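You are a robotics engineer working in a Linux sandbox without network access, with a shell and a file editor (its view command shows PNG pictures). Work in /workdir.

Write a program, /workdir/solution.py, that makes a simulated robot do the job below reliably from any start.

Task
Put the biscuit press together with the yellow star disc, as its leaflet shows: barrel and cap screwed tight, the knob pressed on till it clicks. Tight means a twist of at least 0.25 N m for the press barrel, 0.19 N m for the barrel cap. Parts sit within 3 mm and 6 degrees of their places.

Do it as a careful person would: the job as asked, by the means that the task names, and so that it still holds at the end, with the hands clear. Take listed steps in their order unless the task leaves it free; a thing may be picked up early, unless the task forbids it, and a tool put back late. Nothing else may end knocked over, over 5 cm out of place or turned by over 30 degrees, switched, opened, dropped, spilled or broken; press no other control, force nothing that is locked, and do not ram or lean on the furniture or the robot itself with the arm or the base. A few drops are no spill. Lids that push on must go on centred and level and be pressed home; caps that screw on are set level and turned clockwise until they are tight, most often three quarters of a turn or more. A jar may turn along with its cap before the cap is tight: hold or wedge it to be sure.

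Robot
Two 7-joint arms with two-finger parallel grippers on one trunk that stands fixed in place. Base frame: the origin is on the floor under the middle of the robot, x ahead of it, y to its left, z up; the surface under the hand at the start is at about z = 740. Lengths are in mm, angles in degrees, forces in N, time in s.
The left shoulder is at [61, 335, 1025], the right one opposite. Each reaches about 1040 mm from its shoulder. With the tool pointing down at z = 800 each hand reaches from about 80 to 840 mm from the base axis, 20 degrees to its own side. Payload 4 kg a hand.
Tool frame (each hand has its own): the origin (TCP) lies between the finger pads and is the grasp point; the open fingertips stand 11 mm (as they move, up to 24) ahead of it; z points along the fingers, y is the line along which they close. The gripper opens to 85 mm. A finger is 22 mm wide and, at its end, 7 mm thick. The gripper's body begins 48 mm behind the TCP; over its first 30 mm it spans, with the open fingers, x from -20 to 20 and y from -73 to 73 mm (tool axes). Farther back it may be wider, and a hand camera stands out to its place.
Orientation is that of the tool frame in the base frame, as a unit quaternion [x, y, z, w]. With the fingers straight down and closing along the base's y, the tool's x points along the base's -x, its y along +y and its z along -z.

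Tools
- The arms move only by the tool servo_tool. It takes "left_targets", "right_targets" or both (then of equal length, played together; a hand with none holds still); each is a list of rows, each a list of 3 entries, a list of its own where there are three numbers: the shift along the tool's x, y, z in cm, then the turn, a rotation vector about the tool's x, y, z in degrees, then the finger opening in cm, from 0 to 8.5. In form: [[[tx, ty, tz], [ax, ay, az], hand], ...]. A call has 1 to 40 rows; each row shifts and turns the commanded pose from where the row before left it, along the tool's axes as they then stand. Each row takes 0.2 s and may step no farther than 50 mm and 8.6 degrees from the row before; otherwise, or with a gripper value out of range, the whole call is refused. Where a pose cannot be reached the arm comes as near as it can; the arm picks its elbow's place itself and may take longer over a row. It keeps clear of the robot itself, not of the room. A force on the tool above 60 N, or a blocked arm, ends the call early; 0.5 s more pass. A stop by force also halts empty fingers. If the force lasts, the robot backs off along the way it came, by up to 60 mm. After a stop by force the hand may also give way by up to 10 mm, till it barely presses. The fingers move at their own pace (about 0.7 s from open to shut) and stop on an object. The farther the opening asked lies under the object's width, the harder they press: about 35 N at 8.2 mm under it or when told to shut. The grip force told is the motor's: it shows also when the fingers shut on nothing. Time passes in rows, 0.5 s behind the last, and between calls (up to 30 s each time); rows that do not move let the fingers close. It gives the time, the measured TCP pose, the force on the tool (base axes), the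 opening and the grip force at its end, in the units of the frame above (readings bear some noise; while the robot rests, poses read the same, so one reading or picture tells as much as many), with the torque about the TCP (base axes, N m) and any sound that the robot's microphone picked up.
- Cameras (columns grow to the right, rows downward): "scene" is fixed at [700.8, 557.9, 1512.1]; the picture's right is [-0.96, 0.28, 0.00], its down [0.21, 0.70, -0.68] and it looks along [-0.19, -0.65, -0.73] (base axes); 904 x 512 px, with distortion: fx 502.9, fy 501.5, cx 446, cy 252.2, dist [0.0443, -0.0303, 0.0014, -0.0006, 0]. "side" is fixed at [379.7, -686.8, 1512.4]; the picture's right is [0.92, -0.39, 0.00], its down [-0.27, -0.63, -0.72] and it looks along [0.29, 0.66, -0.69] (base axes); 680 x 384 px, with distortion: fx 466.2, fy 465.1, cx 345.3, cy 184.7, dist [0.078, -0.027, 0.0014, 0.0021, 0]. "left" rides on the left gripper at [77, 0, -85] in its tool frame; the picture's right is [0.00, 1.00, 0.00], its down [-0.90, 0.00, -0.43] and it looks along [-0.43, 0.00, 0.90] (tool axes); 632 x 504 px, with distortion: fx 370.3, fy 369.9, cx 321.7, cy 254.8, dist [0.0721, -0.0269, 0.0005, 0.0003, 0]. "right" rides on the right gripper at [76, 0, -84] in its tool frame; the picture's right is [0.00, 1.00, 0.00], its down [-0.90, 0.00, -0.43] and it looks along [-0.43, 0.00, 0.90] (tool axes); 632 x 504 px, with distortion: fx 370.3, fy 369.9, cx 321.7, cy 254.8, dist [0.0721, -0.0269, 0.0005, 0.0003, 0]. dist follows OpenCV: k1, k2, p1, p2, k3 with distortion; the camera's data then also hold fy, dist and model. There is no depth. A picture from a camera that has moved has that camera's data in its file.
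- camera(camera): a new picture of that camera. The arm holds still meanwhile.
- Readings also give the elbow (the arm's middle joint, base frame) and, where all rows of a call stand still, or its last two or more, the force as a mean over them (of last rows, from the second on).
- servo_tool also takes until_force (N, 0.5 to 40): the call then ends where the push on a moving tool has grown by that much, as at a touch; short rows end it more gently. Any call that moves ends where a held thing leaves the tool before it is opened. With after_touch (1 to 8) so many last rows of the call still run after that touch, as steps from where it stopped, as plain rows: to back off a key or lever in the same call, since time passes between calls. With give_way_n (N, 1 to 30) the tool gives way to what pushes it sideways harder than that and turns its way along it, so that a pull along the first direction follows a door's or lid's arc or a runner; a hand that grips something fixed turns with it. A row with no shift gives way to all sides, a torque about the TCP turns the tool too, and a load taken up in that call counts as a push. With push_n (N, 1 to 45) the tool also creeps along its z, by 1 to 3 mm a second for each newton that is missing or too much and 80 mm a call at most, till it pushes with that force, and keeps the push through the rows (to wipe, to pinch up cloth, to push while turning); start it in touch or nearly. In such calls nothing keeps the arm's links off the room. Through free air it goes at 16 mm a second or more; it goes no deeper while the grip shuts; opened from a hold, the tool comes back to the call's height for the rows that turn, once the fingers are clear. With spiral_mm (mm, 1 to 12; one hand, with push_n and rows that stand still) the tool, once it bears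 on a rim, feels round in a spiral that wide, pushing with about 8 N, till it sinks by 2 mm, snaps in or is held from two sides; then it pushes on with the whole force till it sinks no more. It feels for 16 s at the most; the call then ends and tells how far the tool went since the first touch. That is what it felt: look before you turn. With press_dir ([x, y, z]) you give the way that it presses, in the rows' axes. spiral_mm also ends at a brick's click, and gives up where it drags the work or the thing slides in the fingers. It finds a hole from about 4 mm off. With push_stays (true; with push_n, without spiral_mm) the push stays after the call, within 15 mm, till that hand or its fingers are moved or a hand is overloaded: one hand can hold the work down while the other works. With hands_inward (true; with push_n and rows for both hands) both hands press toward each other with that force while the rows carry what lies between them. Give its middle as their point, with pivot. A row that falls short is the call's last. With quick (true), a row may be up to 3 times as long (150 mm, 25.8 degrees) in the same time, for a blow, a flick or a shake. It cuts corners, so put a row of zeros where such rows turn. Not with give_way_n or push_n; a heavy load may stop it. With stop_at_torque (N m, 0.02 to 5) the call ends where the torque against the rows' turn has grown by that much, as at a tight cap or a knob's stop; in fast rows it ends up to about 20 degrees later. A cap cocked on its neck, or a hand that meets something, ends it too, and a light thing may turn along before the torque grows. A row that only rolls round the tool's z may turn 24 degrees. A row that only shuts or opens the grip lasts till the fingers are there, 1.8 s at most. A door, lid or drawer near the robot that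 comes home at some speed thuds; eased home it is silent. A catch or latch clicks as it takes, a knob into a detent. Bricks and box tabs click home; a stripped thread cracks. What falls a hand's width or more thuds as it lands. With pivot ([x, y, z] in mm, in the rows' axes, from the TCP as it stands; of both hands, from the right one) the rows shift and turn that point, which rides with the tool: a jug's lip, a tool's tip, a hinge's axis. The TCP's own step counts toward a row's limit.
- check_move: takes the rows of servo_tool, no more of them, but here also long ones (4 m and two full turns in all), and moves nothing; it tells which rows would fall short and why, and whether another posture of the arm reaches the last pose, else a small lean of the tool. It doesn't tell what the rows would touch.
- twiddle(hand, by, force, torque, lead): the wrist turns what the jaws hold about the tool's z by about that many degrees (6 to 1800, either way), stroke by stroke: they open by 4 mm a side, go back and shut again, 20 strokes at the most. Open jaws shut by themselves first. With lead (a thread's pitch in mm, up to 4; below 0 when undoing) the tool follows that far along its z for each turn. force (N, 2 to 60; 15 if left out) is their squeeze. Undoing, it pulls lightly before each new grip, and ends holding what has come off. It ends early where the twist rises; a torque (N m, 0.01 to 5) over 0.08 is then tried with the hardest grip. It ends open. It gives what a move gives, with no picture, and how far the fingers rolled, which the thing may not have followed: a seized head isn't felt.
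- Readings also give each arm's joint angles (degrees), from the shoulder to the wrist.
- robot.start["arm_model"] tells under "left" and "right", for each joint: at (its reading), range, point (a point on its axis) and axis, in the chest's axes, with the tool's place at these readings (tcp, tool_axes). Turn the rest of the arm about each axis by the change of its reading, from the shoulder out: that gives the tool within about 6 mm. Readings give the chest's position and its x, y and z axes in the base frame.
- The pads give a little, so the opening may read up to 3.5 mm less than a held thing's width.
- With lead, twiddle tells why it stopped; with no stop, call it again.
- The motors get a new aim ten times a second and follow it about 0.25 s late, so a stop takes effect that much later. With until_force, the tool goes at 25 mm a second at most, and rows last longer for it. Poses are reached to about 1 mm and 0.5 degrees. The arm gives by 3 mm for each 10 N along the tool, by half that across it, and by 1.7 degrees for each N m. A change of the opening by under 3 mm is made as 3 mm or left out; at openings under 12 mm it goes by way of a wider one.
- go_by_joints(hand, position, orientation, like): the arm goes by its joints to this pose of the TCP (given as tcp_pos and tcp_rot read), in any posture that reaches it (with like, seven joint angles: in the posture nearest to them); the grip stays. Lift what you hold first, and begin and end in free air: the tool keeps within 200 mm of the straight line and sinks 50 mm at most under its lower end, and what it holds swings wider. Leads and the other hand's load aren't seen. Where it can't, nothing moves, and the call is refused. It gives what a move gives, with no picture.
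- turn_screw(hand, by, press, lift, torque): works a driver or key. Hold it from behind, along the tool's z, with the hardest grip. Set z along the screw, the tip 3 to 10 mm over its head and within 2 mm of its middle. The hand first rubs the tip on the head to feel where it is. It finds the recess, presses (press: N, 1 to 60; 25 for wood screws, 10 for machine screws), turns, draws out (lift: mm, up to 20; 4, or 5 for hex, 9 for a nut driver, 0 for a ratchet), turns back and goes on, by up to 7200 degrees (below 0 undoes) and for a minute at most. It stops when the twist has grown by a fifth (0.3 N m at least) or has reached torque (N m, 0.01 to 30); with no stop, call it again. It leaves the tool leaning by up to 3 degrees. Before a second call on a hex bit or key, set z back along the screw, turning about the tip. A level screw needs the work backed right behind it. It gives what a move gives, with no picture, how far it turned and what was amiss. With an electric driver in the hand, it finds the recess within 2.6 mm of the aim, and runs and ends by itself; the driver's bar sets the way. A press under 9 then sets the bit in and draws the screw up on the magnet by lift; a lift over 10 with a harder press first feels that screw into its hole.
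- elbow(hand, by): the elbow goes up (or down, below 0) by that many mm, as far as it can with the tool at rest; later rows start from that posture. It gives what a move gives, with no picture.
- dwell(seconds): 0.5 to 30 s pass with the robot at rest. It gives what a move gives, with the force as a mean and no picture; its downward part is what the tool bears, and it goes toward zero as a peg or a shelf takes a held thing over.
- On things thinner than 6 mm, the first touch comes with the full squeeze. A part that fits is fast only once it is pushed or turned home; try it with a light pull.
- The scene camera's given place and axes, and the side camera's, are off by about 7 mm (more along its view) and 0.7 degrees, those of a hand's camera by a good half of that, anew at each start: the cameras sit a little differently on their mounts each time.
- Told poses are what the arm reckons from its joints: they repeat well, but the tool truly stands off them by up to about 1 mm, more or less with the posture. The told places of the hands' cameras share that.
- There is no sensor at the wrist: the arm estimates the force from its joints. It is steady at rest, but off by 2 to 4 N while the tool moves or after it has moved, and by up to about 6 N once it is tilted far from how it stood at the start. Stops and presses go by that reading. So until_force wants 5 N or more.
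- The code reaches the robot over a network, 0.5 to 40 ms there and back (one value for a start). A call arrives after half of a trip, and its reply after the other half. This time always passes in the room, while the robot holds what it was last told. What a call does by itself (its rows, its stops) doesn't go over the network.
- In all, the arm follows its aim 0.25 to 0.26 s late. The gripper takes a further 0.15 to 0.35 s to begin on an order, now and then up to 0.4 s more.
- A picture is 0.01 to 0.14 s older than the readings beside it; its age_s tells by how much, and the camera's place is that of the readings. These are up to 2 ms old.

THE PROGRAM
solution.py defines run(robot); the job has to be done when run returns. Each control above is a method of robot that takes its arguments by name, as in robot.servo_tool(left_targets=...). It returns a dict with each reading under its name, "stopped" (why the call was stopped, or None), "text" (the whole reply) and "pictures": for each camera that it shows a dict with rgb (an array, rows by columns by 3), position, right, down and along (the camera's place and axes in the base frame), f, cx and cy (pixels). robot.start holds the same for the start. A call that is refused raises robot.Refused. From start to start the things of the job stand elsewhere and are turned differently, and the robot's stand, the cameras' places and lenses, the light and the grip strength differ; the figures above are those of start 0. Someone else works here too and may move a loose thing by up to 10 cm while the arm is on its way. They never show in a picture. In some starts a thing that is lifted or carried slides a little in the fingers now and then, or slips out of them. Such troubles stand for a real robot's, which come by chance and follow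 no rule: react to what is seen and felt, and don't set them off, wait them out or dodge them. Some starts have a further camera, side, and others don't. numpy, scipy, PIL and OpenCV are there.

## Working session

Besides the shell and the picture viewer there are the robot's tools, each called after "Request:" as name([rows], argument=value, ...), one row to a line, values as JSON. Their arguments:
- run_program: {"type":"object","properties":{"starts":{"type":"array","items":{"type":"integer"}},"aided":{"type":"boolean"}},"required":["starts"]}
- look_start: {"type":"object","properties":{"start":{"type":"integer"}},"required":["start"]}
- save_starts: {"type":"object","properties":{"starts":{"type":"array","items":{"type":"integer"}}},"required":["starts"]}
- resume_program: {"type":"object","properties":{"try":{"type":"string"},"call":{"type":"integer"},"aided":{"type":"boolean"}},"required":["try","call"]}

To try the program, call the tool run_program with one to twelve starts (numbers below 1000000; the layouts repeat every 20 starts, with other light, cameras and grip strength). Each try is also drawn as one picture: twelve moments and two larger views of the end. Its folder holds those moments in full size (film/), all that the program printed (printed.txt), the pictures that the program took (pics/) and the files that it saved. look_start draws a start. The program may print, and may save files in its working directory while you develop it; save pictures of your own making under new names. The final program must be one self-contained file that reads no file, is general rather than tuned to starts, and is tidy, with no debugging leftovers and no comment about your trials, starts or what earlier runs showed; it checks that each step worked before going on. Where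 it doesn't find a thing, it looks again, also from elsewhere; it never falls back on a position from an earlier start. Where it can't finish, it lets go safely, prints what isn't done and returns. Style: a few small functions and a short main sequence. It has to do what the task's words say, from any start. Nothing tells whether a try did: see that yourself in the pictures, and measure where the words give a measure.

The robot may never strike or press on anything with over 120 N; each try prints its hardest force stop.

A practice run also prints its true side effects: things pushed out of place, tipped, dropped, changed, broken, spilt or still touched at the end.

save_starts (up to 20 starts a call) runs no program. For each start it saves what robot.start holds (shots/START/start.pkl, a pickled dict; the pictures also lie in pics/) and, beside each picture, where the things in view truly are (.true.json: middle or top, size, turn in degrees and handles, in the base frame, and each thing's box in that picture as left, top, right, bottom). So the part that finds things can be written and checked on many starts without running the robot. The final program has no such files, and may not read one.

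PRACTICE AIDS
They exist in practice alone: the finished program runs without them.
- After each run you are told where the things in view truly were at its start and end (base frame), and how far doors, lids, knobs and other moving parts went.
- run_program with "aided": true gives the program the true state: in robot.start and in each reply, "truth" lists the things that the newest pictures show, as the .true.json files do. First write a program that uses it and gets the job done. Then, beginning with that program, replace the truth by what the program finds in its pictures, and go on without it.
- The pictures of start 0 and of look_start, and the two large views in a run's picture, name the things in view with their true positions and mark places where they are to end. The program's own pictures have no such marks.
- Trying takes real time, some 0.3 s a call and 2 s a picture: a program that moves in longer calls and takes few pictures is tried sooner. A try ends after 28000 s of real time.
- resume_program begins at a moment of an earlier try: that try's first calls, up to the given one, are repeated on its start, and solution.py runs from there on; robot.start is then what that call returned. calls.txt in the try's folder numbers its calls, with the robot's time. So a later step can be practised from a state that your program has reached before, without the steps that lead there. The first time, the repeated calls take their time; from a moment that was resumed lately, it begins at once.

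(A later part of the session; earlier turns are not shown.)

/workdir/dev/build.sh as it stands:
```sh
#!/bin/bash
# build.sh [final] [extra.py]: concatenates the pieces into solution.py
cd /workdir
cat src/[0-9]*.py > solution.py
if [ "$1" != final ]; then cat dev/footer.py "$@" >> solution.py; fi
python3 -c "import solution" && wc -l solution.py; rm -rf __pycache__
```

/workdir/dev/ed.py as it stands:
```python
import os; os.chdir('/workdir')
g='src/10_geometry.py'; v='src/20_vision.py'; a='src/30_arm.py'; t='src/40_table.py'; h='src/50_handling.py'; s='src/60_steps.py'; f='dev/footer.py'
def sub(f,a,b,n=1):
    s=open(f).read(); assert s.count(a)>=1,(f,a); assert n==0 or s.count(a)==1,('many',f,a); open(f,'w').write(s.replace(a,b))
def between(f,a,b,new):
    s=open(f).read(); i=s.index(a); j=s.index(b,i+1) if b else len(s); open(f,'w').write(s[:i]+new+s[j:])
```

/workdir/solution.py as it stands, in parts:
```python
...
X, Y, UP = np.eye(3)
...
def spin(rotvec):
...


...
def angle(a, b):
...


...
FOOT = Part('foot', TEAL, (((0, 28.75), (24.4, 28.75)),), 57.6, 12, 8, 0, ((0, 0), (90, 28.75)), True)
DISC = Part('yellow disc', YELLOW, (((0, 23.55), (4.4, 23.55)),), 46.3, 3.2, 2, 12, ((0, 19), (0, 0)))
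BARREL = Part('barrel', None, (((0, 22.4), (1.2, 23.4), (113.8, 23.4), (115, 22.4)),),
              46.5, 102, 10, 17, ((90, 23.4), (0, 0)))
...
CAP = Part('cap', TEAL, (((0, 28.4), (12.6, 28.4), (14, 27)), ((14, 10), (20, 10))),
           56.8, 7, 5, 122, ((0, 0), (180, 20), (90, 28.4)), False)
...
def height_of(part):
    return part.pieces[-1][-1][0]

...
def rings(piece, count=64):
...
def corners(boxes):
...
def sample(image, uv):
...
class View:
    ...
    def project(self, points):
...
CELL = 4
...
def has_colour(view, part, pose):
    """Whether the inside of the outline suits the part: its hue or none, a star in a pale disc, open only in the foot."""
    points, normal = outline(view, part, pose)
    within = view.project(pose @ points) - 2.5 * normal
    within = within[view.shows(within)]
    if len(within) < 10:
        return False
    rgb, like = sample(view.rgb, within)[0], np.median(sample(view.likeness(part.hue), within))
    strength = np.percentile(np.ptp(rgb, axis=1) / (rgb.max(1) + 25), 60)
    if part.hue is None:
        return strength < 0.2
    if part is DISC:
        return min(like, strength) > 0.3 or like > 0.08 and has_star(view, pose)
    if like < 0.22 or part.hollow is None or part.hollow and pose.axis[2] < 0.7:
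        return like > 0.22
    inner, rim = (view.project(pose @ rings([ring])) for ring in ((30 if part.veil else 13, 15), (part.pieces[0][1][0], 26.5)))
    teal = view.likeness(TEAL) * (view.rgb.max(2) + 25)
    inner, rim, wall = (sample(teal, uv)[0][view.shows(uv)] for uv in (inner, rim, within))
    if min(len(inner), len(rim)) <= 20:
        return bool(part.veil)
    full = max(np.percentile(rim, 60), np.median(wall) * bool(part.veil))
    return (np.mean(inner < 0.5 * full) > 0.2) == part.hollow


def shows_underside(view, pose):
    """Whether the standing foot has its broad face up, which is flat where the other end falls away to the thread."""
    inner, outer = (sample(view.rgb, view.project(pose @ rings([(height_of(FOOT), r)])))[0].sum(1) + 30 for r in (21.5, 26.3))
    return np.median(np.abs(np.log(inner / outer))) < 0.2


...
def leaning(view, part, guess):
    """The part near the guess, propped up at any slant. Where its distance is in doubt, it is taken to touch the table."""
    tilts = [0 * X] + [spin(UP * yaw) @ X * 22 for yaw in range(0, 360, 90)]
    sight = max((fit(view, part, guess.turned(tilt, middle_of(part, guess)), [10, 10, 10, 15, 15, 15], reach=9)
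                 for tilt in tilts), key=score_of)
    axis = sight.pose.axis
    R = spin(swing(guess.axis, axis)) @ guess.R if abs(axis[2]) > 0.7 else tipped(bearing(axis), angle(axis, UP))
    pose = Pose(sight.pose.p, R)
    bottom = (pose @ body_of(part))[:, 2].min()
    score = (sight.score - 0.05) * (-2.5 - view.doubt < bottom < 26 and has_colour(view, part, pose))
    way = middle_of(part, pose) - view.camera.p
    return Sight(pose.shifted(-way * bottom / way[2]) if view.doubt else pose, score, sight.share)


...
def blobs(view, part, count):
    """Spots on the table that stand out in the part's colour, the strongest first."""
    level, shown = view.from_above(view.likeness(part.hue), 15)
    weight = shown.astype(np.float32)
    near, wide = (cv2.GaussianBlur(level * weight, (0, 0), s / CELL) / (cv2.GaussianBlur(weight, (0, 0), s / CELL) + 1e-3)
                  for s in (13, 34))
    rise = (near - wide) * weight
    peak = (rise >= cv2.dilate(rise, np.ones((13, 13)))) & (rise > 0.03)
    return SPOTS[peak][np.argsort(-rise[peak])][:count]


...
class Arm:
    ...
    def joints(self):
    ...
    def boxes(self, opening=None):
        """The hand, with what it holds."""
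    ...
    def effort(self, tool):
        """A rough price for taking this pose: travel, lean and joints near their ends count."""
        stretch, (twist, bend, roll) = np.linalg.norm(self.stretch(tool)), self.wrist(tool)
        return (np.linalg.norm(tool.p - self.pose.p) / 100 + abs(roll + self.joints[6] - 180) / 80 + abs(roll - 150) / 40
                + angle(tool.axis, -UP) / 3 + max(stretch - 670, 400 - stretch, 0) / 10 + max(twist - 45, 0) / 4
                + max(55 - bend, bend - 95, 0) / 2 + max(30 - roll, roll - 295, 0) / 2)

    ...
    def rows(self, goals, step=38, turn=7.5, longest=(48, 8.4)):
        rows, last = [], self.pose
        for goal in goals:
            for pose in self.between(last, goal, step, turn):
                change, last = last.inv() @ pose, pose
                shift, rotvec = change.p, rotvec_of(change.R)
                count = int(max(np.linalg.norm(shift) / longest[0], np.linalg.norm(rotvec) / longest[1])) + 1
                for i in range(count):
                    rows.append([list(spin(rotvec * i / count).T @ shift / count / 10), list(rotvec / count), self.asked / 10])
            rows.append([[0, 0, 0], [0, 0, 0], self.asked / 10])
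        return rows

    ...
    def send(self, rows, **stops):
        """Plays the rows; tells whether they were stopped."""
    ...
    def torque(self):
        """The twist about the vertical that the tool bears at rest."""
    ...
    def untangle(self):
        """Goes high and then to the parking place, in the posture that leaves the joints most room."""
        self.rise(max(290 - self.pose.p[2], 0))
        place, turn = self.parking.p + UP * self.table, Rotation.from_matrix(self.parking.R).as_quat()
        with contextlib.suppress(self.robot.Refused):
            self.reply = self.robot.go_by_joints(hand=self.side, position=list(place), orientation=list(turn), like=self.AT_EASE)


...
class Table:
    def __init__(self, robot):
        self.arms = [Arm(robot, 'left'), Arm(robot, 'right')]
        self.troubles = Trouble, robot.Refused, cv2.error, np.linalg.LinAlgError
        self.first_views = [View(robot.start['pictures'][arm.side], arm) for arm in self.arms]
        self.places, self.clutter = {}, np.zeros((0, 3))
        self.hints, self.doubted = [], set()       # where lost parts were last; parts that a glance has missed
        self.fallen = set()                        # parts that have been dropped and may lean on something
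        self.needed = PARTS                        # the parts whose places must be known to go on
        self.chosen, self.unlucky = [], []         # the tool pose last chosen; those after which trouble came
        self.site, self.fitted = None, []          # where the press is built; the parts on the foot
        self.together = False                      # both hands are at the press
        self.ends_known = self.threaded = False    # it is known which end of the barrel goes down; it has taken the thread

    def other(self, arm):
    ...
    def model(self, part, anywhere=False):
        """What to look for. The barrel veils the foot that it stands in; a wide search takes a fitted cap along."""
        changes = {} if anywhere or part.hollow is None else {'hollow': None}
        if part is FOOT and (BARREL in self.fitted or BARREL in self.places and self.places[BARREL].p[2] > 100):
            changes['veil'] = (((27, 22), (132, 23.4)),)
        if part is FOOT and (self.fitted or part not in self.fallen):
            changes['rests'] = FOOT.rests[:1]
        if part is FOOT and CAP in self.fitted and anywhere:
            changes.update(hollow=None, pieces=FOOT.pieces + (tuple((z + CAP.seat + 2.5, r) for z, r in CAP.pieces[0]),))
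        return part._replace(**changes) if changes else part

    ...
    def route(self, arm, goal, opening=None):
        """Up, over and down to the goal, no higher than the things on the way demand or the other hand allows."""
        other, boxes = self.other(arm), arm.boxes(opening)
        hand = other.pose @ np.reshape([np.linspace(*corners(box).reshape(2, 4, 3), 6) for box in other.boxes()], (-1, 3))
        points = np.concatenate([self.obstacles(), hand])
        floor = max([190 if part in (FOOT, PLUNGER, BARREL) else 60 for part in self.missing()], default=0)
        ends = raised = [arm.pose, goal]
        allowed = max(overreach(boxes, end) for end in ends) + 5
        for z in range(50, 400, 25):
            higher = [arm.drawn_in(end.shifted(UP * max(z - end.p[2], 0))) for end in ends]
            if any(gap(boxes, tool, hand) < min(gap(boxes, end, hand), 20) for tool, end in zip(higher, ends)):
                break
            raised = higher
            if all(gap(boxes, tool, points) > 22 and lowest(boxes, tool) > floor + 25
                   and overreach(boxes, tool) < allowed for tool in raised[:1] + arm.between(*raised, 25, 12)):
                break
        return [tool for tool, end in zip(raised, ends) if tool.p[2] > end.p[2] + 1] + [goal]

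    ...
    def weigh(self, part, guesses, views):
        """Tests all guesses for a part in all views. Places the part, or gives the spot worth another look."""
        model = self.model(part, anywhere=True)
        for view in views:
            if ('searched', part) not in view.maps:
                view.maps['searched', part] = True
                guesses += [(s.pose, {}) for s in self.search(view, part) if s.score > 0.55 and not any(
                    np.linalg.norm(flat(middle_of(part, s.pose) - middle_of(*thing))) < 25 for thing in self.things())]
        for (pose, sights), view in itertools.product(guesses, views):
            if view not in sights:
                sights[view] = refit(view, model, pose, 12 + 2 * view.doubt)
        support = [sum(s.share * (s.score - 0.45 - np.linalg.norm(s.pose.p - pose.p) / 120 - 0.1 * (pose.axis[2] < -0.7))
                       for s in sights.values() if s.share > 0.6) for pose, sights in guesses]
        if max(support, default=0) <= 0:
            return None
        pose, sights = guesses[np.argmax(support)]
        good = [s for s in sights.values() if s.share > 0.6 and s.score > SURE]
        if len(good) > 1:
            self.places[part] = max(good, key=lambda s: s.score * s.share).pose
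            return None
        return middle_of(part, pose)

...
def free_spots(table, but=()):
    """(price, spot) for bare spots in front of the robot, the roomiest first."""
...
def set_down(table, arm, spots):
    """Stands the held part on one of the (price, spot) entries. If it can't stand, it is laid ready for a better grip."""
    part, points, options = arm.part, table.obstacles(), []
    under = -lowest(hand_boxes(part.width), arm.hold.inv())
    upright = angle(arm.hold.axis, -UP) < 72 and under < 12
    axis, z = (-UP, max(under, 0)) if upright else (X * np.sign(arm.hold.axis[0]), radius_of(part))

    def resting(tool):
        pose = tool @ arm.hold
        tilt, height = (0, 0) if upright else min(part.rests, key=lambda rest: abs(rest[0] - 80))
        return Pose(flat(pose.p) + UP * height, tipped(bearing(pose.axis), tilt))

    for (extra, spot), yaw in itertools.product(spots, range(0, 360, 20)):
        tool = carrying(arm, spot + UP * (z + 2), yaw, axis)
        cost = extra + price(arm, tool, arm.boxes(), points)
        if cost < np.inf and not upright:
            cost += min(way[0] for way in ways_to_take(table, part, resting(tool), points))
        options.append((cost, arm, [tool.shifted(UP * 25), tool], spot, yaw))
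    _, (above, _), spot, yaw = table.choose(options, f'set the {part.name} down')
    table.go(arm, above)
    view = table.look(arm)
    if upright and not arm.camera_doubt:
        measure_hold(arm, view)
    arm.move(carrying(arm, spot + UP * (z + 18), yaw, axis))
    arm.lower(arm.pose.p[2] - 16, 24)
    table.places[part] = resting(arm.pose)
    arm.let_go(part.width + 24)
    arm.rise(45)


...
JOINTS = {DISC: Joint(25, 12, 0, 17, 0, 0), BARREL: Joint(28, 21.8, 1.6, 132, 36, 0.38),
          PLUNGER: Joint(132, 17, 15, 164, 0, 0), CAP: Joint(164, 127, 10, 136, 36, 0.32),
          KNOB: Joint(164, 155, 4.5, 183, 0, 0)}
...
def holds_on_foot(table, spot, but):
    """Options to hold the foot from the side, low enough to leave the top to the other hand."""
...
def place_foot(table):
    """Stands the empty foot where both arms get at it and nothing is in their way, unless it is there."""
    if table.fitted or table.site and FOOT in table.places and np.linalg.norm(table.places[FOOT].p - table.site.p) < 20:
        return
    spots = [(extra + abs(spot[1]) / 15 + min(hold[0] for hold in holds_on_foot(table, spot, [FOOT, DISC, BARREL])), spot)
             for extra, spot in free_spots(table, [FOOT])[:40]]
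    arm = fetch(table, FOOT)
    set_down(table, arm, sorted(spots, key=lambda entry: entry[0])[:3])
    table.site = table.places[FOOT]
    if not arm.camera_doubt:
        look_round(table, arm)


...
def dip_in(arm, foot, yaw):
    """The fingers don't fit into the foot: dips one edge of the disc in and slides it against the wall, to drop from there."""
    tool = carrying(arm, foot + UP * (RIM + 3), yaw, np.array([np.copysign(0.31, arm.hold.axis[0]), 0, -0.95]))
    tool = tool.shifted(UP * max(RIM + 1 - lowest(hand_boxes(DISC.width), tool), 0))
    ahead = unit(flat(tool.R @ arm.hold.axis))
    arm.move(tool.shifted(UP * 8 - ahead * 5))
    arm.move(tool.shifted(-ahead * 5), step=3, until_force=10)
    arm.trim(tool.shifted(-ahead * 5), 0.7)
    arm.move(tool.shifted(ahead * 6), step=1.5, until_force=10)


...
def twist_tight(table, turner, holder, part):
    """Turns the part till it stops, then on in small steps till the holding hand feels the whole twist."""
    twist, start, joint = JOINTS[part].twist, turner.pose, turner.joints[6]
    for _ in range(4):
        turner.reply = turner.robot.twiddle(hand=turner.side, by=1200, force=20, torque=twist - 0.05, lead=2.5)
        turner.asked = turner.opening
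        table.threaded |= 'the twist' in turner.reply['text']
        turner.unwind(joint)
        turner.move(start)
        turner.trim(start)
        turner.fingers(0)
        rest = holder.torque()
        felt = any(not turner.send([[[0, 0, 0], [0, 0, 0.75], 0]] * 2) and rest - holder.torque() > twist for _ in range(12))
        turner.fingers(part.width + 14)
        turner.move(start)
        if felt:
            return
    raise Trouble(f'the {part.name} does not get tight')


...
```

```bash
cd /workdir; cp -r src /tmp/src_060; cd dev; python3 - <<'E'
from ed import *
sub(v,'''"""Whether the inside of the outline suits the part: its hue or none, a star in a pale disc, open only in the foot."""''',
 '''"""Whether the outline's inside suits the part: its hue or none, a star in a pale disc, open only in the foot."""''')
sub(v,'''    inner, rim = (view.project(pose @ rings([ring])) for ring in ((30 if part.veil else 13, 15), (part.pieces[0][1][0], 26.5)))
''','''    inner = view.project(pose @ rings([(30 if part.veil else 13, 15)]))
    rim = view.project(pose @ rings([(part.pieces[0][1][0], 26.5)]))
''')
sub(v,'''    inner, outer = (sample(view.rgb, view.project(pose @ rings([(height_of(FOOT), r)])))[0].sum(1) + 30 for r in (21.5, 26.3))
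''','''    circles = (view.project(pose @ rings([(height_of(FOOT), r)])) for r in (21.5, 26.3))
    inner, outer = (sample(view.rgb, circle)[0].sum(1) + 30 for circle in circles)
''')
sub(v,'''"""The part near the guess, propped up at any slant. Where its distance is in doubt, it is taken to touch the table."""''',
'''"""The part near the guess, propped up at any slant. If its distance is in doubt, it is taken to touch the table."""''')
sub(v,'''    near, wide = (cv2.GaussianBlur(level * weight, (0, 0), s / CELL) / (cv2.GaussianBlur(weight, (0, 0), s / CELL) + 1e-3)
                  for s in (13, 34))''','''    near, wide = (cv2.GaussianBlur(level * weight, (0, 0), s) / (cv2.GaussianBlur(weight, (0, 0), s) + 1e-3)
                  for s in (13 / CELL, 34 / CELL))''')
sub(a,'''        return (np.linalg.norm(tool.p - self.pose.p) / 100 + abs(roll + self.joints[6] - 180) / 80 + abs(roll - 150) / 40
                + angle(tool.axis, -UP) / 3 + max(stretch - 670, 400 - stretch, 0) / 10 + max(twist - 45, 0) / 4
                + max(55 - bend, bend - 95, 0) / 2 + max(30 - roll, roll - 295, 0) / 2)''',
'''        return (np.linalg.norm(tool.p - self.pose.p) / 100 + abs(roll + self.joints[6] - 180) / 80
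                + abs(roll - 150) / 40 + angle(tool.axis, -UP) / 3 + max(stretch - 670, 400 - stretch, 0) / 10
                + max(twist - 45, 0) / 4 + max(55 - bend, bend - 95, 0) / 2 + max(30 - roll, roll - 295, 0) / 2)''')
sub(a,'''                    rows.append([list(spin(rotvec * i / count).T @ shift / count / 10), list(rotvec / count), self.asked / 10])
''','''                    along = spin(rotvec * i / count).T @ shift / count
                    rows.append([list(along / 10), list(rotvec / count), self.asked / 10])
''')
sub(a,'''            self.reply = self.robot.go_by_joints(hand=self.side, position=list(place), orientation=list(turn), like=self.AT_EASE)''',
'''            self.reply = self.robot.go_by_joints(hand=self.side, position=list(place), orientation=list(turn),
                                                 like=self.AT_EASE)''')
sub(t,'''        self.ends_known = self.threaded = False    # it is known which end of the barrel goes down; it has taken the thread
''','''        self.ends_known = False                    # it is known which end of the barrel goes down
        self.threaded = False                      # the barrel has taken the thread
''')
sub(t,'''            changes.update(hollow=None, pieces=FOOT.pieces + (tuple((z + CAP.seat + 2.5, r) for z, r in CAP.pieces[0]),))
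''','''            cap = tuple((z + CAP.seat + 2.5, r) for z, r in CAP.pieces[0])
            changes.update(hollow=None, pieces=FOOT.pieces + (cap,))
''')
sub(t,'''        hand = other.pose @ np.reshape([np.linspace(*corners(box).reshape(2, 4, 3), 6) for box in other.boxes()], (-1, 3))
''','''        ribs = [np.linspace(*corners(box).reshape(2, 4, 3), 6) for box in other.boxes()]
        hand = other.pose @ np.reshape(ribs, (-1, 3))
''')
sub(t,'''        support = [sum(s.share * (s.score - 0.45 - np.linalg.norm(s.pose.p - pose.p) / 120 - 0.1 * (pose.axis[2] < -0.7))
                       for s in sights.values() if s.share > 0.6) for pose, sights in guesses]
''','''        support = []
        for pose, sights in guesses:
            least = 0.55 if pose.axis[2] < -0.7 else 0.45
            support.append(sum(s.share * (s.score - least - np.linalg.norm(s.pose.p - pose.p) / 120)
                               for s in sights.values() if s.share > 0.6))
''')
sub(h,'''"""Stands the held part on one of the (price, spot) entries. If it can't stand, it is laid ready for a better grip."""''',
'''"""Stands the held part on one of the (price, spot) entries; if it can't stand, lays it ready for a better grip."""''')
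sub(s,'''    spots = [(extra + abs(spot[1]) / 15 + min(hold[0] for hold in holds_on_foot(table, spot, [FOOT, DISC, BARREL])), spot)
             for extra, spot in free_spots(table, [FOOT])[:40]]
''','''    spots = []
    for extra, spot in free_spots(table, [FOOT])[:40]:
        holding = min(hold[0] for hold in holds_on_foot(table, spot, [FOOT, DISC, BARREL]))
        spots.append((extra + abs(spot[1]) / 15 + holding, spot))
''')
sub(s,'''"""The fingers don't fit into the foot: dips one edge of the disc in and slides it against the wall, to drop from there."""''',
'''"""The fingers don't fit into the foot: dips the disc's edge in and slides it to the wall, to drop from there."""''')
sub(s,'''        felt = any(not turner.send([[[0, 0, 0], [0, 0, 0.75], 0]] * 2) and rest - holder.torque() > twist for _ in range(12))
''','''        felt = any(not turner.send(nudge) and rest - holder.torque() > twist for _ in range(12))
''')
sub(s,'''    twist, start, joint = JOINTS[part].twist, turner.pose, turner.joints[6]
''','''    twist, start, joint = JOINTS[part].twist, turner.pose, turner.joints[6]
    nudge = [[[0, 0, 0], [0, 0, 0.75], 0]] * 2
''')
E
cd /workdir; awk 'length>120{print FILENAME": "FNR": "length": "$0}' src/*.py; dev/build.sh final; python3 -m pyflakes solution.py 2>&1 | head; grep -n 'open(\|pickle\|truth\|print(' solution.py; md5sum solution.py
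```

```text
1473 solution.py
python3.13: No module named pyflakes
1445:            print(f'Trouble: {trouble}.')
1473:    print(f'Not done: {", ".join(part.name for part in to_do)}.' if to_do else 'The press is put together.')
a93a5a79399da0a5fcad8bbe000fb560  solution.py
```

Request:
run_program(starts=[400,401,402,403,404,405,406,407,408,409,410,411])

```text
start 400: the program ran to its end; ended at 680 s after 379 calls; force stops 0; side effects: none; picture: runs/061_start400/film.png
truly, at the start (base frame, mm): biscuit press foot middle [582.0, -317.0, 752.0], turned -86.0 degrees; yellow star disc middle [625.0, -225.0, 761.0], turned 90.0 degrees; press plunger middle [691.0, 64.0, 813.0], turned -171.0 degrees; press barrel middle [503.0, -102.0, 763.0], turned 157.0 degrees; barrel cap middle [651.0, 244.0, 750.0], turned 109.0 degrees; plunger knob middle [511.0, 40.0, 754.0], turned 77.0 degrees; pink flower disc middle [547.0, -225.0, 761.0], turned 90.0 degrees; disc rest middle [625.0, -225.0, 749.0], turned -180.0 degrees; pressing block middle [530.0, 385.0, 752.0], turned 90.0 degrees; green clover disc middle [703.0, -225.0, 761.0], turned 90.0 degrees; pressing block middle [620.0, 385.0, 752.0], turned 90.0 degrees; biscuit press leaflet middle [845.0, -260.0, 873.0], turned -89.0 degrees; thrust collar middle [705.0, 385.0, 744.0], turned 90.0 degrees; carton leaflet middle [886.0, 180.0, 873.0], turned 90.0 degrees; strainer plate middle [540.0, 490.0, 748.0], turned 90.0 degrees; pressing plate middle [660.0, 490.0, 753.0], turned 90.0 degrees
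truly, at the end (base frame, mm): biscuit press foot middle [394.0, 5.0, 752.0], turned -55.0 degrees; yellow star disc middle [394.0, 6.0, 754.0], turned 80.0 degrees; press plunger middle [394.0, 5.0, 830.0], turned 119.0 degrees; press barrel middle [394.0, 5.0, 814.0], turned 139.0 degrees; barrel cap middle [394.0, 5.0, 872.0], turned 78.0 degrees; plunger knob middle [394.0, 5.0, 909.0], turned 43.0 degrees; strainer plate middle [540.0, 490.0, 748.0], turned 90.0 degrees; pressing block middle [530.0, 385.0, 752.0], turned 90.0 degrees; pressing block middle [620.0, 385.0, 752.0], turned 90.0 degrees; pressing plate middle [660.0, 490.0, 753.0], turned 90.0 degrees; pink flower disc middle [547.0, -225.0, 761.0], turned 90.0 degrees; thrust collar middle [705.0, 385.0, 744.0], turned 90.0 degrees; disc rest middle [625.0, -225.0, 749.0], turned -180.0 degrees
truly, parts that move: brown carton back top flap turns from 90 (shut) to 0 (open) degrees: 0 at the start, 0 to 0 on the way, 0 at the end
Trouble: the barrel does not meet the thread, so its other end goes down.
Trouble: there is no way to bring the barrel to the press.
The press is put together.

start 401: the program ran to its end; ended at 620 s after 322 calls; force stops 0; side effects: none; picture: runs/061_start401/film.png
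truly, at the start (base frame, mm): biscuit press foot middle [612.0, -165.0, 752.0], turned 78.0 degrees; yellow star disc middle [681.0, -310.0, 761.0], turned 81.0 degrees; press plunger middle [687.0, -221.0, 813.0], turned -102.0 degrees; press barrel middle [437.0, -1.0, 763.0], turned 48.0 degrees; barrel cap middle [617.0, -8.0, 750.0], turned -42.0 degrees; plunger knob middle [763.0, -28.0, 754.0], turned 108.0 degrees; pink flower disc middle [604.0, -298.0, 761.0], turned 81.0 degrees; pressing block middle [580.0, 335.0, 752.0], turned 90.0 degrees; disc rest middle [681.0, -310.0, 749.0], turned 171.0 degrees
truly, at the end (base frame, mm): biscuit press foot middle [398.0, 154.0, 752.0], turned 85.0 degrees; yellow star disc middle [398.0, 153.0, 754.0], turned 135.0 degrees; press plunger middle [398.0, 153.0, 830.0], turned -53.0 degrees; press barrel middle [398.0, 154.0, 814.0], turned -119.0 degrees; barrel cap middle [398.0, 154.0, 872.0], turned -11.0 degrees; plunger knob middle [398.0, 153.0, 909.0], turned 48.0 degrees; strainer plate middle [590.0, 440.0, 748.0], turned 90.0 degrees; pressing block middle [580.0, 335.0, 752.0], turned 90.0 degrees; pink flower disc middle [604.0, -298.0, 761.0], turned 81.0 degrees; disc rest middle [681.0, -310.0, 749.0], turned 171.0 degrees; green clover disc middle [758.0, -322.0, 761.0], turned 81.0 degrees; thrust collar middle [755.0, 335.0, 744.0], turned 90.0 degrees
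truly, parts that move: brown carton front top flap turns from 90 (shut) to 0 (open) degrees: 0 at the start, 0 to 0 on the way, 0 at the end; brown carton left top flap turns from 90 (shut) to 0 (open) degrees: 0 at the start, 0 to 0 on the way, 0 at the end
The press is put together.

start 402: the program ran to its end; ended at 681 s after 363 calls; force stops 0; side effects: none; picture: runs/061_start402/film.png
truly, at the start (base frame, mm): biscuit press foot middle [650.0, 178.0, 752.0], turned -165.0 degrees; yellow star disc middle [588.0, -277.0, 761.0], turned 92.0 degrees; press plunger middle [780.0, -49.0, 813.0], turned -141.0 degrees; press barrel middle [630.0, -71.0, 763.0], turned 177.0 degrees; barrel cap middle [656.0, -180.0, 750.0], turned -167.0 degrees; plunger knob middle [736.0, -206.0, 754.0], turned -171.0 degrees; pressing block middle [580.0, 335.0, 752.0], turned 90.0 degrees; pink flower disc middle [510.0, -280.0, 761.0], turned 92.0 degrees; pressing block middle [670.0, 335.0, 752.0], turned 90.0 degrees; strainer plate middle [590.0, 440.0, 748.0], turned 90.0 degrees; disc rest middle [588.0, -277.0, 749.0], turned -178.0 degrees; green clover disc middle [666.0, -274.0, 761.0], turned 92.0 degrees; pressing plate middle [710.0, 440.0, 753.0], turned 90.0 degrees; thrust collar middle [755.0, 335.0, 744.0], turned 90.0 degrees
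truly, at the end (base frame, mm): biscuit press foot middle [436.0, -4.0, 752.0], turned -130.0 degrees; yellow star disc middle [436.0, -3.0, 754.0], turned -164.0 degrees; press plunger middle [436.0, -3.0, 830.0], turned -11.0 degrees; press barrel middle [436.0, -4.0, 814.0], turned 116.0 degrees; barrel cap middle [436.0, -4.0, 872.0], turned 155.0 degrees; plunger knob middle [436.0, -3.0, 909.0], turned -139.0 degrees; strainer plate middle [590.0, 440.0, 748.0], turned 90.0 degrees; pressing block middle [580.0, 335.0, 752.0], turned 90.0 degrees; pink flower disc middle [510.0, -280.0, 761.0], turned 92.0 degrees; disc rest middle [588.0, -277.0, 749.0], turned -178.0 degrees; pressing plate middle [710.0, 440.0, 753.0], turned 90.0 degrees; pressing block middle [670.0, 335.0, 752.0], turned 90.0 degrees; green clover disc middle [666.0, -274.0, 761.0], turned 92.0 degrees; thrust collar middle [755.0, 335.0, 744.0], turned 90.0 degrees
Trouble: the views of the foot do not agree.
The press is put together.

start 403: the program ran to its end; ended at 682 s after 364 calls; force stops 0; side effects: none; picture: runs/061_start403/film.png
truly, at the start (base frame, mm): biscuit press foot middle [668.0, -209.0, 752.0], turned 10.0 degrees; yellow star disc middle [599.0, -376.0, 761.0], turned 71.0 degrees; press plunger middle [671.0, -125.0, 813.0], turned 48.0 degrees; press barrel middle [637.0, 103.0, 763.0], turned -17.0 degrees; barrel cap middle [756.0, -211.0, 750.0], turned 110.0 degrees; plunger knob middle [519.0, -75.0, 754.0], turned 37.0 degrees; pink flower disc middle [526.0, -350.0, 761.0], turned 71.0 degrees; disc rest middle [599.0, -376.0, 749.0], turned 161.0 degrees; green clover disc middle [673.0, -402.0, 761.0], turned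 71.0 degrees; pressing block middle [580.0, 285.0, 752.0], turned 90.0 degrees; pressing block middle [670.0, 285.0, 752.0], turned 90.0 degrees
truly, at the end (base frame, mm): biscuit press foot middle [423.0, 19.0, 752.0], turned 65.0 degrees; yellow star disc middle [422.0, 20.0, 754.0], turned 153.0 degrees; press plunger middle [422.0, 19.0, 830.0], turned 73.0 degrees; press barrel middle [423.0, 19.0, 814.0], turned 116.0 degrees; barrel cap middle [423.0, 19.0, 872.0], turned 23.0 degrees; plunger knob middle [422.0, 19.0, 909.0], turned 62.0 degrees; pink flower disc middle [526.0, -350.0, 761.0], turned 71.0 degrees; strainer plate middle [590.0, 390.0, 748.0], turned 90.0 degrees; disc rest middle [599.0, -376.0, 749.0], turned 161.0 degrees; green clover disc middle [673.0, -402.0, 761.0], turned 71.0 degrees; pressing block middle [580.0, 285.0, 752.0], turned 90.0 degrees; pressing plate middle [710.0, 390.0, 753.0], turned 90.0 degrees; pressing block middle [670.0, 285.0, 752.0], turned 90.0 degrees
truly, parts that move: brown carton front top flap turns from 90 (shut) to 0 (open) degrees: 0 at the start, 0 to 0 on the way, 0 at the end
Trouble: the barrel does not meet the thread, so its other end goes down.
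The press is put together.

start 404: the program ran to its end; ended at 757 s after 444 calls; force stops 0; side effects: none; picture: runs/061_start404/film.png
truly, at the start (base frame, mm): biscuit press foot middle [548.0, 57.0, 752.0], turned -12.0 degrees; yellow star disc middle [724.0, -247.0, 761.0], turned 89.0 degrees; press plunger middle [583.0, -164.0, 813.0], turned -11.0 degrees; press barrel middle [794.0, -111.0, 763.0], turned 96.0 degrees; barrel cap middle [697.0, -60.0, 750.0], turned -38.0 degrees; plunger knob middle [771.0, 234.0, 754.0], turned 5.0 degrees; pink flower disc middle [646.0, -246.0, 761.0], turned 89.0 degrees; disc rest middle [724.0, -247.0, 749.0], turned 179.0 degrees; green clover disc middle [802.0, -248.0, 761.0], turned 89.0 degrees; pressing block middle [580.0, 385.0, 752.0], turned 90.0 degrees; biscuit press leaflet middle [944.0, -260.0, 873.0], turned -90.0 degrees
truly, at the end (base frame, mm): biscuit press foot middle [472.0, 5.0, 752.0], turned -8.0 degrees; yellow star disc middle [472.0, 4.0, 754.0], turned 81.0 degrees; press plunger middle [471.0, 5.0, 830.0], turned -1.0 degrees; press barrel middle [472.0, 5.0, 814.0], turned -90.0 degrees; barrel cap middle [472.0, 5.0, 872.0], turned 33.0 degrees; plunger knob middle [471.0, 5.0, 909.0], turned 91.0 degrees; strainer plate middle [590.0, 490.0, 748.0], turned 90.0 degrees; pressing block middle [580.0, 385.0, 752.0], turned 90.0 degrees; pressing block middle [670.0, 385.0, 752.0], turned 90.0 degrees; pressing plate middle [710.0, 490.0, 753.0], turned 90.0 degrees; pink flower disc middle [646.0, -246.0, 761.0], turned 89.0 degrees; thrust collar middle [755.0, 385.0, 744.0], turned 90.0 degrees
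truly, parts that move: brown carton front top flap turns from 90 (shut) to 0 (open) degrees: 0 at the start, 0 to 0 on the way, 0 at the end; brown carton left top flap turns from 90 (shut) to 0 (open) degrees: 0 at the start, 0 to 0 on the way, 0 at the end; brown carton back top flap turns from 90 (shut) to 0 (open) degrees: 0 at the start, 0 to 0 on the way, 0 at the end; brown carton right top flap turns from 90 (shut) to 0 (open) degrees: -0 at the start, -0 to -0 on the way, -0 at the end
Trouble: the foot slipped out of the fingers.
Trouble: the foot does not lie as it did.
Trouble: the yellow disc slipped out of the fingers.
Trouble: the fingers did not close on the yellow disc.
Trouble: the barrel slipped out of the fingers.
The press is put together.

start 405: the program ran to its end; ended at 636 s after 344 calls; force stops 0; side effects: none; picture: runs/061_start405/film.png
truly, at the start (base frame, mm): biscuit press foot middle [638.0, -73.0, 752.0], turned -77.0 degrees; yellow star disc middle [694.0, -295.0, 761.0], turned 78.0 degrees; press plunger middle [778.0, 93.0, 813.0], turned -135.0 degrees; press barrel middle [494.0, -139.0, 763.0], turned -30.0 degrees; barrel cap middle [479.0, -22.0, 750.0], turned -105.0 degrees; plunger knob middle [733.0, -197.0, 754.0], turned -58.0 degrees; pink flower disc middle [618.0, -279.0, 761.0], turned 78.0 degrees; pressing block middle [580.0, 335.0, 752.0], turned 90.0 degrees; pressing block middle [670.0, 335.0, 752.0], turned 90.0 degrees; disc rest middle [694.0, -295.0, 749.0], turned 168.0 degrees; strainer plate middle [590.0, 440.0, 748.0], turned 90.0 degrees; green clover disc middle [770.0, -312.0, 761.0], turned 78.0 degrees; thrust collar middle [755.0, 335.0, 744.0], turned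 90.0 degrees; pressing plate middle [710.0, 440.0, 753.0], turned 90.0 degrees
truly, at the end (base frame, mm): biscuit press foot middle [603.0, 40.0, 752.0], turned -73.0 degrees; yellow star disc middle [604.0, 40.0, 754.0], turned 68.0 degrees; press plunger middle [603.0, 41.0, 830.0], turned -180.0 degrees; press barrel middle [603.0, 40.0, 814.0], turned 44.0 degrees; barrel cap middle [603.0, 40.0, 872.0], turned -90.0 degrees; plunger knob middle [603.0, 41.0, 909.0], turned -53.0 degrees; strainer plate middle [590.0, 440.0, 748.0], turned 90.0 degrees; pressing block middle [580.0, 335.0, 752.0], turned 90.0 degrees; pink flower disc middle [618.0, -279.0, 761.0], turned 78.0 degrees; pressing plate middle [710.0, 440.0, 753.0], turned 90.0 degrees; pressing block middle [670.0, 335.0, 752.0], turned 90.0 degrees; disc rest middle [694.0, -295.0, 749.0], turned 168.0 degrees; thrust collar middle [755.0, 335.0, 744.0], turned 90.0 degrees
Trouble: the barrel is no longer where it was.
The press is put together.

start 406: the program ran to its end; ended at 737 s after 410 calls; force stops 0; side effects: none; picture: runs/061_start406/film.png
truly, at the start (base frame, mm): biscuit press foot middle [609.0, 11.0, 752.0], turned 109.0 degrees; yellow star disc middle [620.0, -213.0, 761.0], turned 122.0 degrees; press plunger middle [497.0, -17.0, 813.0], turned 99.0 degrees; press barrel middle [746.0, -57.0, 763.0], turned -68.0 degrees; barrel cap middle [523.0, 157.0, 750.0], turned 176.0 degrees; plunger knob middle [630.0, -62.0, 754.0], turned -98.0 degrees; pressing block middle [530.0, 335.0, 752.0], turned 90.0 degrees; pressing block middle [620.0, 335.0, 752.0], turned 90.0 degrees; strainer plate middle [540.0, 440.0, 748.0], turned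 90.0 degrees; pink flower disc middle [554.0, -254.0, 761.0], turned 122.0 degrees; thrust collar middle [705.0, 335.0, 744.0], turned 90.0 degrees; disc rest middle [620.0, -213.0, 749.0], turned -148.0 degrees; pressing plate middle [660.0, 440.0, 753.0], turned 90.0 degrees; green clover disc middle [686.0, -172.0, 761.0], turned 122.0 degrees
truly, at the end (base frame, mm): biscuit press foot middle [392.0, -66.0, 752.0], turned 134.0 degrees; yellow star disc middle [392.0, -66.0, 754.0], turned 156.0 degrees; press plunger middle [392.0, -66.0, 830.0], turned 92.0 degrees; press barrel middle [392.0, -66.0, 814.0], turned 31.0 degrees; barrel cap middle [392.0, -66.0, 872.0], turned 149.0 degrees; plunger knob middle [392.0, -66.0, 909.0], turned -106.0 degrees; strainer plate middle [540.0, 440.0, 748.0], turned 90.0 degrees; pressing block middle [530.0, 335.0, 752.0], turned 90.0 degrees; pressing plate middle [660.0, 440.0, 753.0], turned 90.0 degrees; pressing block middle [620.0, 335.0, 752.0], turned 90.0 degrees; pink flower disc middle [554.0, -254.0, 761.0], turned 122.0 degrees; thrust collar middle [705.0, 335.0, 744.0], turned 90.0 degrees; disc rest middle [620.0, -213.0, 749.0], turned -148.0 degrees
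Trouble: the foot does not lie as it did.
Trouble: the barrel does not meet the thread, so its other end goes down.
Trouble: the cap is no longer where it was.
The press is put together.

start 407: the program ran to its end; ended at 607 s after 330 calls; force stops 0; side effects: none; picture: runs/061_start407/film.png
truly, at the start (base frame, mm): biscuit press foot middle [646.0, 32.0, 752.0], turned -57.0 degrees; yellow star disc middle [575.0, -251.0, 761.0], turned 55.0 degrees; press plunger middle [736.0, -235.0, 813.0], turned 30.0 degrees; press barrel middle [529.0, -51.0, 763.0], turned -63.0 degrees; barrel cap middle [667.0, -97.0, 750.0], turned 63.0 degrees; plunger knob middle [748.0, 10.0, 754.0], turned -46.0 degrees; pink flower disc middle [512.0, -206.0, 761.0], turned 55.0 degrees; disc rest middle [575.0, -251.0, 749.0], turned 145.0 degrees; green clover disc middle [639.0, -296.0, 761.0], turned 55.0 degrees; pressing block middle [580.0, 335.0, 752.0], turned 90.0 degrees; pressing block middle [670.0, 335.0, 752.0], turned 90.0 degrees; thrust collar middle [755.0, 335.0, 744.0], turned 90.0 degrees; strainer plate middle [590.0, 440.0, 748.0], turned 90.0 degrees; pressing plate middle [710.0, 440.0, 753.0], turned 90.0 degrees; carton leaflet middle [936.0, 130.0, 873.0], turned 90.0 degrees
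truly, at the end (base frame, mm): biscuit press foot middle [403.0, 36.0, 752.0], turned -61.0 degrees; yellow star disc middle [403.0, 36.0, 754.0], turned 80.0 degrees; press plunger middle [403.0, 36.0, 830.0], turned 92.0 degrees; press barrel middle [403.0, 36.0, 814.0], turned 126.0 degrees; barrel cap middle [403.0, 36.0, 872.0], turned 84.0 degrees; plunger knob middle [403.0, 36.0, 909.0], turned -141.0 degrees; green clover disc middle [639.0, -296.0, 761.0], turned 55.0 degrees; pressing plate middle [710.0, 440.0, 753.0], turned 90.0 degrees; pressing block middle [670.0, 335.0, 752.0], turned 90.0 degrees; disc rest middle [575.0, -251.0, 749.0], turned 145.0 degrees; pink flower disc middle [509.0, -206.0, 761.0], turned 56.0 degrees; thrust collar middle [755.0, 335.0, 744.0], turned 90.0 degrees
truly, parts that move: brown carton back top flap turns from 90 (shut) to 0 (open) degrees: 0 at the start, 0 to 0 on the way, 0 at the end; brown carton front top flap turns from 90 (shut) to 0 (open) degrees: 0 at the start, 0 to 0 on the way, 0 at the end
Trouble: the yellow disc slipped out of the fingers.
The press is put together.

start 408: the program ran to its end; ended at 661 s after 351 calls; force stops 0; side effects: none; picture: runs/061_start408/film.png
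truly, at the start (base frame, mm): biscuit press foot middle [583.0, 69.0, 752.0], turned 6.0 degrees; yellow star disc middle [715.0, -208.0, 761.0], turned 107.0 degrees; press plunger middle [645.0, -14.0, 813.0], turned 159.0 degrees; press barrel middle [734.0, 23.0, 763.0], turned -91.0 degrees; barrel cap middle [512.0, -65.0, 750.0], turned 158.0 degrees; plunger knob middle [723.0, -79.0, 754.0], turned -128.0 degrees; pink flower disc middle [641.0, -232.0, 761.0], turned 107.0 degrees; disc rest middle [715.0, -208.0, 749.0], turned -163.0 degrees; green clover disc middle [790.0, -185.0, 761.0], turned 107.0 degrees; pressing block middle [580.0, 435.0, 752.0], turned 90.0 degrees
truly, at the end (base frame, mm): biscuit press foot middle [469.0, 54.0, 752.0], turned 3.0 degrees; yellow star disc middle [468.0, 54.0, 754.0], turned 48.0 degrees; press plunger middle [469.0, 54.0, 830.0], turned 174.0 degrees; press barrel middle [469.0, 54.0, 814.0], turned -51.0 degrees; barrel cap middle [469.0, 54.0, 872.0], turned 169.0 degrees; plunger knob middle [469.0, 54.0, 909.0], turned 138.0 degrees; pressing block middle [580.0, 435.0, 752.0], turned 90.0 degrees; strainer plate middle [590.0, 540.0, 748.0], turned 90.0 degrees; pressing block middle [670.0, 435.0, 752.0], turned 90.0 degrees; pressing plate middle [710.0, 540.0, 753.0], turned 90.0 degrees; thrust collar middle [755.0, 435.0, 744.0], turned 90.0 degrees; pink flower disc middle [641.0, -232.0, 761.0], turned 107.0 degrees
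truly, parts that move: brown carton back top flap turns from 90 (shut) to 0 (open) degrees: 0 at the start, 0 to 0 on the way, 0 at the end
Trouble: the barrel does not lie as it did.
The press is put together.

start 409: the program ran to its end; ended at 967 s after 508 calls; force stops 0; side effects: none; picture: runs/061_start409/film.png
truly, at the start (base frame, mm): biscuit press foot middle [739.0, 147.0, 752.0], turned 110.0 degrees; yellow star disc middle [596.0, -280.0, 761.0], turned 77.0 degrees; press plunger middle [772.0, -140.0, 813.0], turned -14.0 degrees; press barrel middle [679.0, -17.0, 763.0], turned 60.0 degrees; barrel cap middle [539.0, 118.0, 750.0], turned -151.0 degrees; plunger knob middle [531.0, 32.0, 754.0], turned 149.0 degrees; pressing block middle [580.0, 335.0, 752.0], turned 90.0 degrees; pink flower disc middle [520.0, -262.0, 761.0], turned 77.0 degrees; pressing block middle [670.0, 335.0, 752.0], turned 90.0 degrees; strainer plate middle [590.0, 440.0, 748.0], turned 90.0 degrees; disc rest middle [596.0, -280.0, 749.0], turned 167.0 degrees; thrust collar middle [755.0, 335.0, 744.0], turned 90.0 degrees; pressing plate middle [710.0, 440.0, 753.0], turned 90.0 degrees; green clover disc middle [672.0, -298.0, 761.0], turned 77.0 degrees
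truly, at the end (base frame, mm): biscuit press foot middle [398.0, -43.0, 752.0], turned 59.0 degrees; yellow star disc middle [397.0, -44.0, 754.0], turned 144.0 degrees; press plunger middle [398.0, -44.0, 830.0], turned -85.0 degrees; press barrel middle [398.0, -43.0, 814.0], turned 112.0 degrees; barrel cap middle [398.0, -43.0, 872.0], turned -160.0 degrees; plunger knob middle [398.0, -44.0, 909.0], turned 143.0 degrees; strainer plate middle [590.0, 440.0, 748.0], turned 90.0 degrees; pressing block middle [580.0, 335.0, 752.0], turned 90.0 degrees; pink flower disc middle [520.0, -262.0, 761.0], turned 77.0 degrees; disc rest middle [596.0, -280.0, 749.0], turned 167.0 degrees; pressing plate middle [710.0, 440.0, 753.0], turned 90.0 degrees; pressing block middle [670.0, 335.0, 752.0], turned 90.0 degrees; green clover disc middle [672.0, -298.0, 761.0], turned 77.0 degrees; thrust collar middle [755.0, 335.0, 744.0], turned 90.0 degrees
truly, parts that move: brown carton front top flap turns from 90 (shut) to 0 (open) degrees: 0 at the start, 0 to 0 on the way, 0 at the end; brown carton left top flap turns from 90 (shut) to 0 (open) degrees: 0 at the start, 0 to 0 on the way, 0 at the end
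Trouble: the foot slipped out of the fingers.
Trouble: the barrel slipped out of the fingers.
Trouble: the barrel can not be held well.
Trouble: the barrel does not meet the thread, so its other end goes down.
The press is put together.

start 410: the program ran to its end; ended at 713 s after 385 calls; force stops 0; side effects: none; picture: runs/061_start410/film.png
truly, at the start (base frame, mm): biscuit press foot middle [622.0, -110.0, 752.0], turned -165.0 degrees; yellow star disc middle [657.0, -386.0, 761.0], turned 101.0 degrees; press plunger middle [754.0, -38.0, 813.0], turned -16.0 degrees; press barrel middle [583.0, -243.0, 763.0], turned -18.0 degrees; barrel cap middle [611.0, 68.0, 750.0], turned -96.0 degrees; plunger knob middle [699.0, -167.0, 754.0], turned -148.0 degrees; pressing block middle [580.0, 235.0, 752.0], turned 90.0 degrees; pressing block middle [670.0, 235.0, 752.0], turned 90.0 degrees; strainer plate middle [590.0, 340.0, 748.0], turned 90.0 degrees; thrust collar middle [755.0, 235.0, 744.0], turned 90.0 degrees; pressing plate middle [710.0, 340.0, 753.0], turned 90.0 degrees; pink flower disc middle [580.0, -401.0, 761.0], turned 101.0 degrees; disc rest middle [657.0, -386.0, 749.0], turned -169.0 degrees; green clover disc middle [733.0, -371.0, 761.0], turned 101.0 degrees
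truly, at the end (base frame, mm): biscuit press foot middle [457.0, -11.0, 752.0], turned 133.0 degrees; yellow star disc middle [457.0, -10.0, 754.0], turned 155.0 degrees; press plunger middle [457.0, -11.0, 830.0], turned -132.0 degrees; press barrel middle [457.0, -11.0, 814.0], turned 101.0 degrees; barrel cap middle [457.0, -11.0, 872.0], turned -103.0 degrees; plunger knob middle [457.0, -11.0, 909.0], turned -123.0 degrees; pink flower disc middle [580.0, -401.0, 761.0], turned 101.0 degrees; strainer plate middle [590.0, 340.0, 748.0], turned 90.0 degrees; disc rest middle [657.0, -386.0, 749.0], turned -169.0 degrees; pressing block middle [580.0, 235.0, 752.0], turned 90.0 degrees; green clover disc middle [733.0, -371.0, 761.0], turned 101.0 degrees; pressing plate middle [710.0, 340.0, 753.0], turned 90.0 degrees; pressing block middle [670.0, 235.0, 752.0], turned 90.0 degrees
Trouble: the barrel does not meet the thread, so its other end goes down.
The press is put together.

start 411: the program ran to its end; ended at 624 s after 346 calls; force stops 0; side effects: none; picture: runs/061_start411/film.png
truly, at the start (base frame, mm): biscuit press foot middle [642.0, -32.0, 752.0], turned -14.0 degrees; yellow star disc middle [522.0, -308.0, 761.0], turned 66.0 degrees; press plunger middle [723.0, 11.0, 813.0], turned 103.0 degrees; press barrel middle [440.0, -138.0, 763.0], turned -31.0 degrees; barrel cap middle [644.0, 69.0, 750.0], turned -82.0 degrees; plunger knob middle [700.0, -238.0, 754.0], turned 106.0 degrees; pink flower disc middle [450.0, -277.0, 761.0], turned 66.0 degrees; pressing block middle [530.0, 285.0, 752.0], turned 90.0 degrees; disc rest middle [522.0, -308.0, 749.0], turned 156.0 degrees; green clover disc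 middle [593.0, -339.0, 761.0], turned 66.0 degrees; pressing block middle [620.0, 285.0, 752.0], turned 90.0 degrees; strainer plate middle [540.0, 390.0, 748.0], turned 90.0 degrees; thrust collar middle [705.0, 285.0, 744.0], turned 90.0 degrees; pressing plate middle [660.0, 390.0, 753.0], turned 90.0 degrees; biscuit press leaflet middle [864.0, -402.0, 873.0], turned -89.0 degrees
truly, at the end (base frame, mm): biscuit press foot middle [499.0, 0.0, 752.0], turned -32.0 degrees; yellow star disc middle [500.0, 0.0, 754.0], turned -31.0 degrees; press plunger middle [500.0, 0.0, 830.0], turned 47.0 degrees; press barrel middle [499.0, 0.0, 814.0], turned 114.0 degrees; barrel cap middle [499.0, 0.0, 872.0], turned -100.0 degrees; plunger knob middle [500.0, 0.0, 909.0], turned 118.0 degrees; strainer plate middle [540.0, 390.0, 748.0], turned 90.0 degrees; green clover disc middle [593.0, -339.0, 761.0], turned 66.0 degrees; pink flower disc middle [450.0, -277.0, 761.0], turned 66.0 degrees; disc rest middle [522.0, -308.0, 749.0], turned 156.0 degrees; pressing block middle [530.0, 285.0, 752.0], turned 90.0 degrees; pressing plate middle [660.0, 390.0, 753.0], turned 90.0 degrees; pressing block middle [620.0, 285.0, 752.0], turned 90.0 degrees; thrust collar middle [705.0, 285.0, 744.0], turned 90.0 degrees
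The press is put together.
```

```bash
cd /workdir; ls runs/061_start404; ls runs/061_start404/film; grep -n -i 'twiddle\|dwell' runs/061_start404/calls.txt | cut -c1-260 | head -40; tail -5 runs/061_start404/calls.txt | cut -c1-300
```

```text
calls.txt
film
film.png
pics
printed.txt
solution.py
00_0s.png
01_37s.png
02_66s.png
03_97s.png
04_122s.png
05_158s.png
06_205s.png
07_257s.png
08_321s.png
09_460s.png
10_575s.png
11_757s.png
268:268 459.6 s twiddle
273:273 466.4 s dwell
275:275 468.4 s dwell
364:364 651.0 s twiddle
372:372 660.0 s dwell
374:374 661.9 s dwell
376:376 663.8 s dwell
378:378 665.7 s dwell
380:380 667.6 s dwell
440 747.5 s servo_tool
441 751.1 s servo_tool
442 752.4 s servo_tool
443 756.0 s servo_tool
444 756.8 s elbow
```

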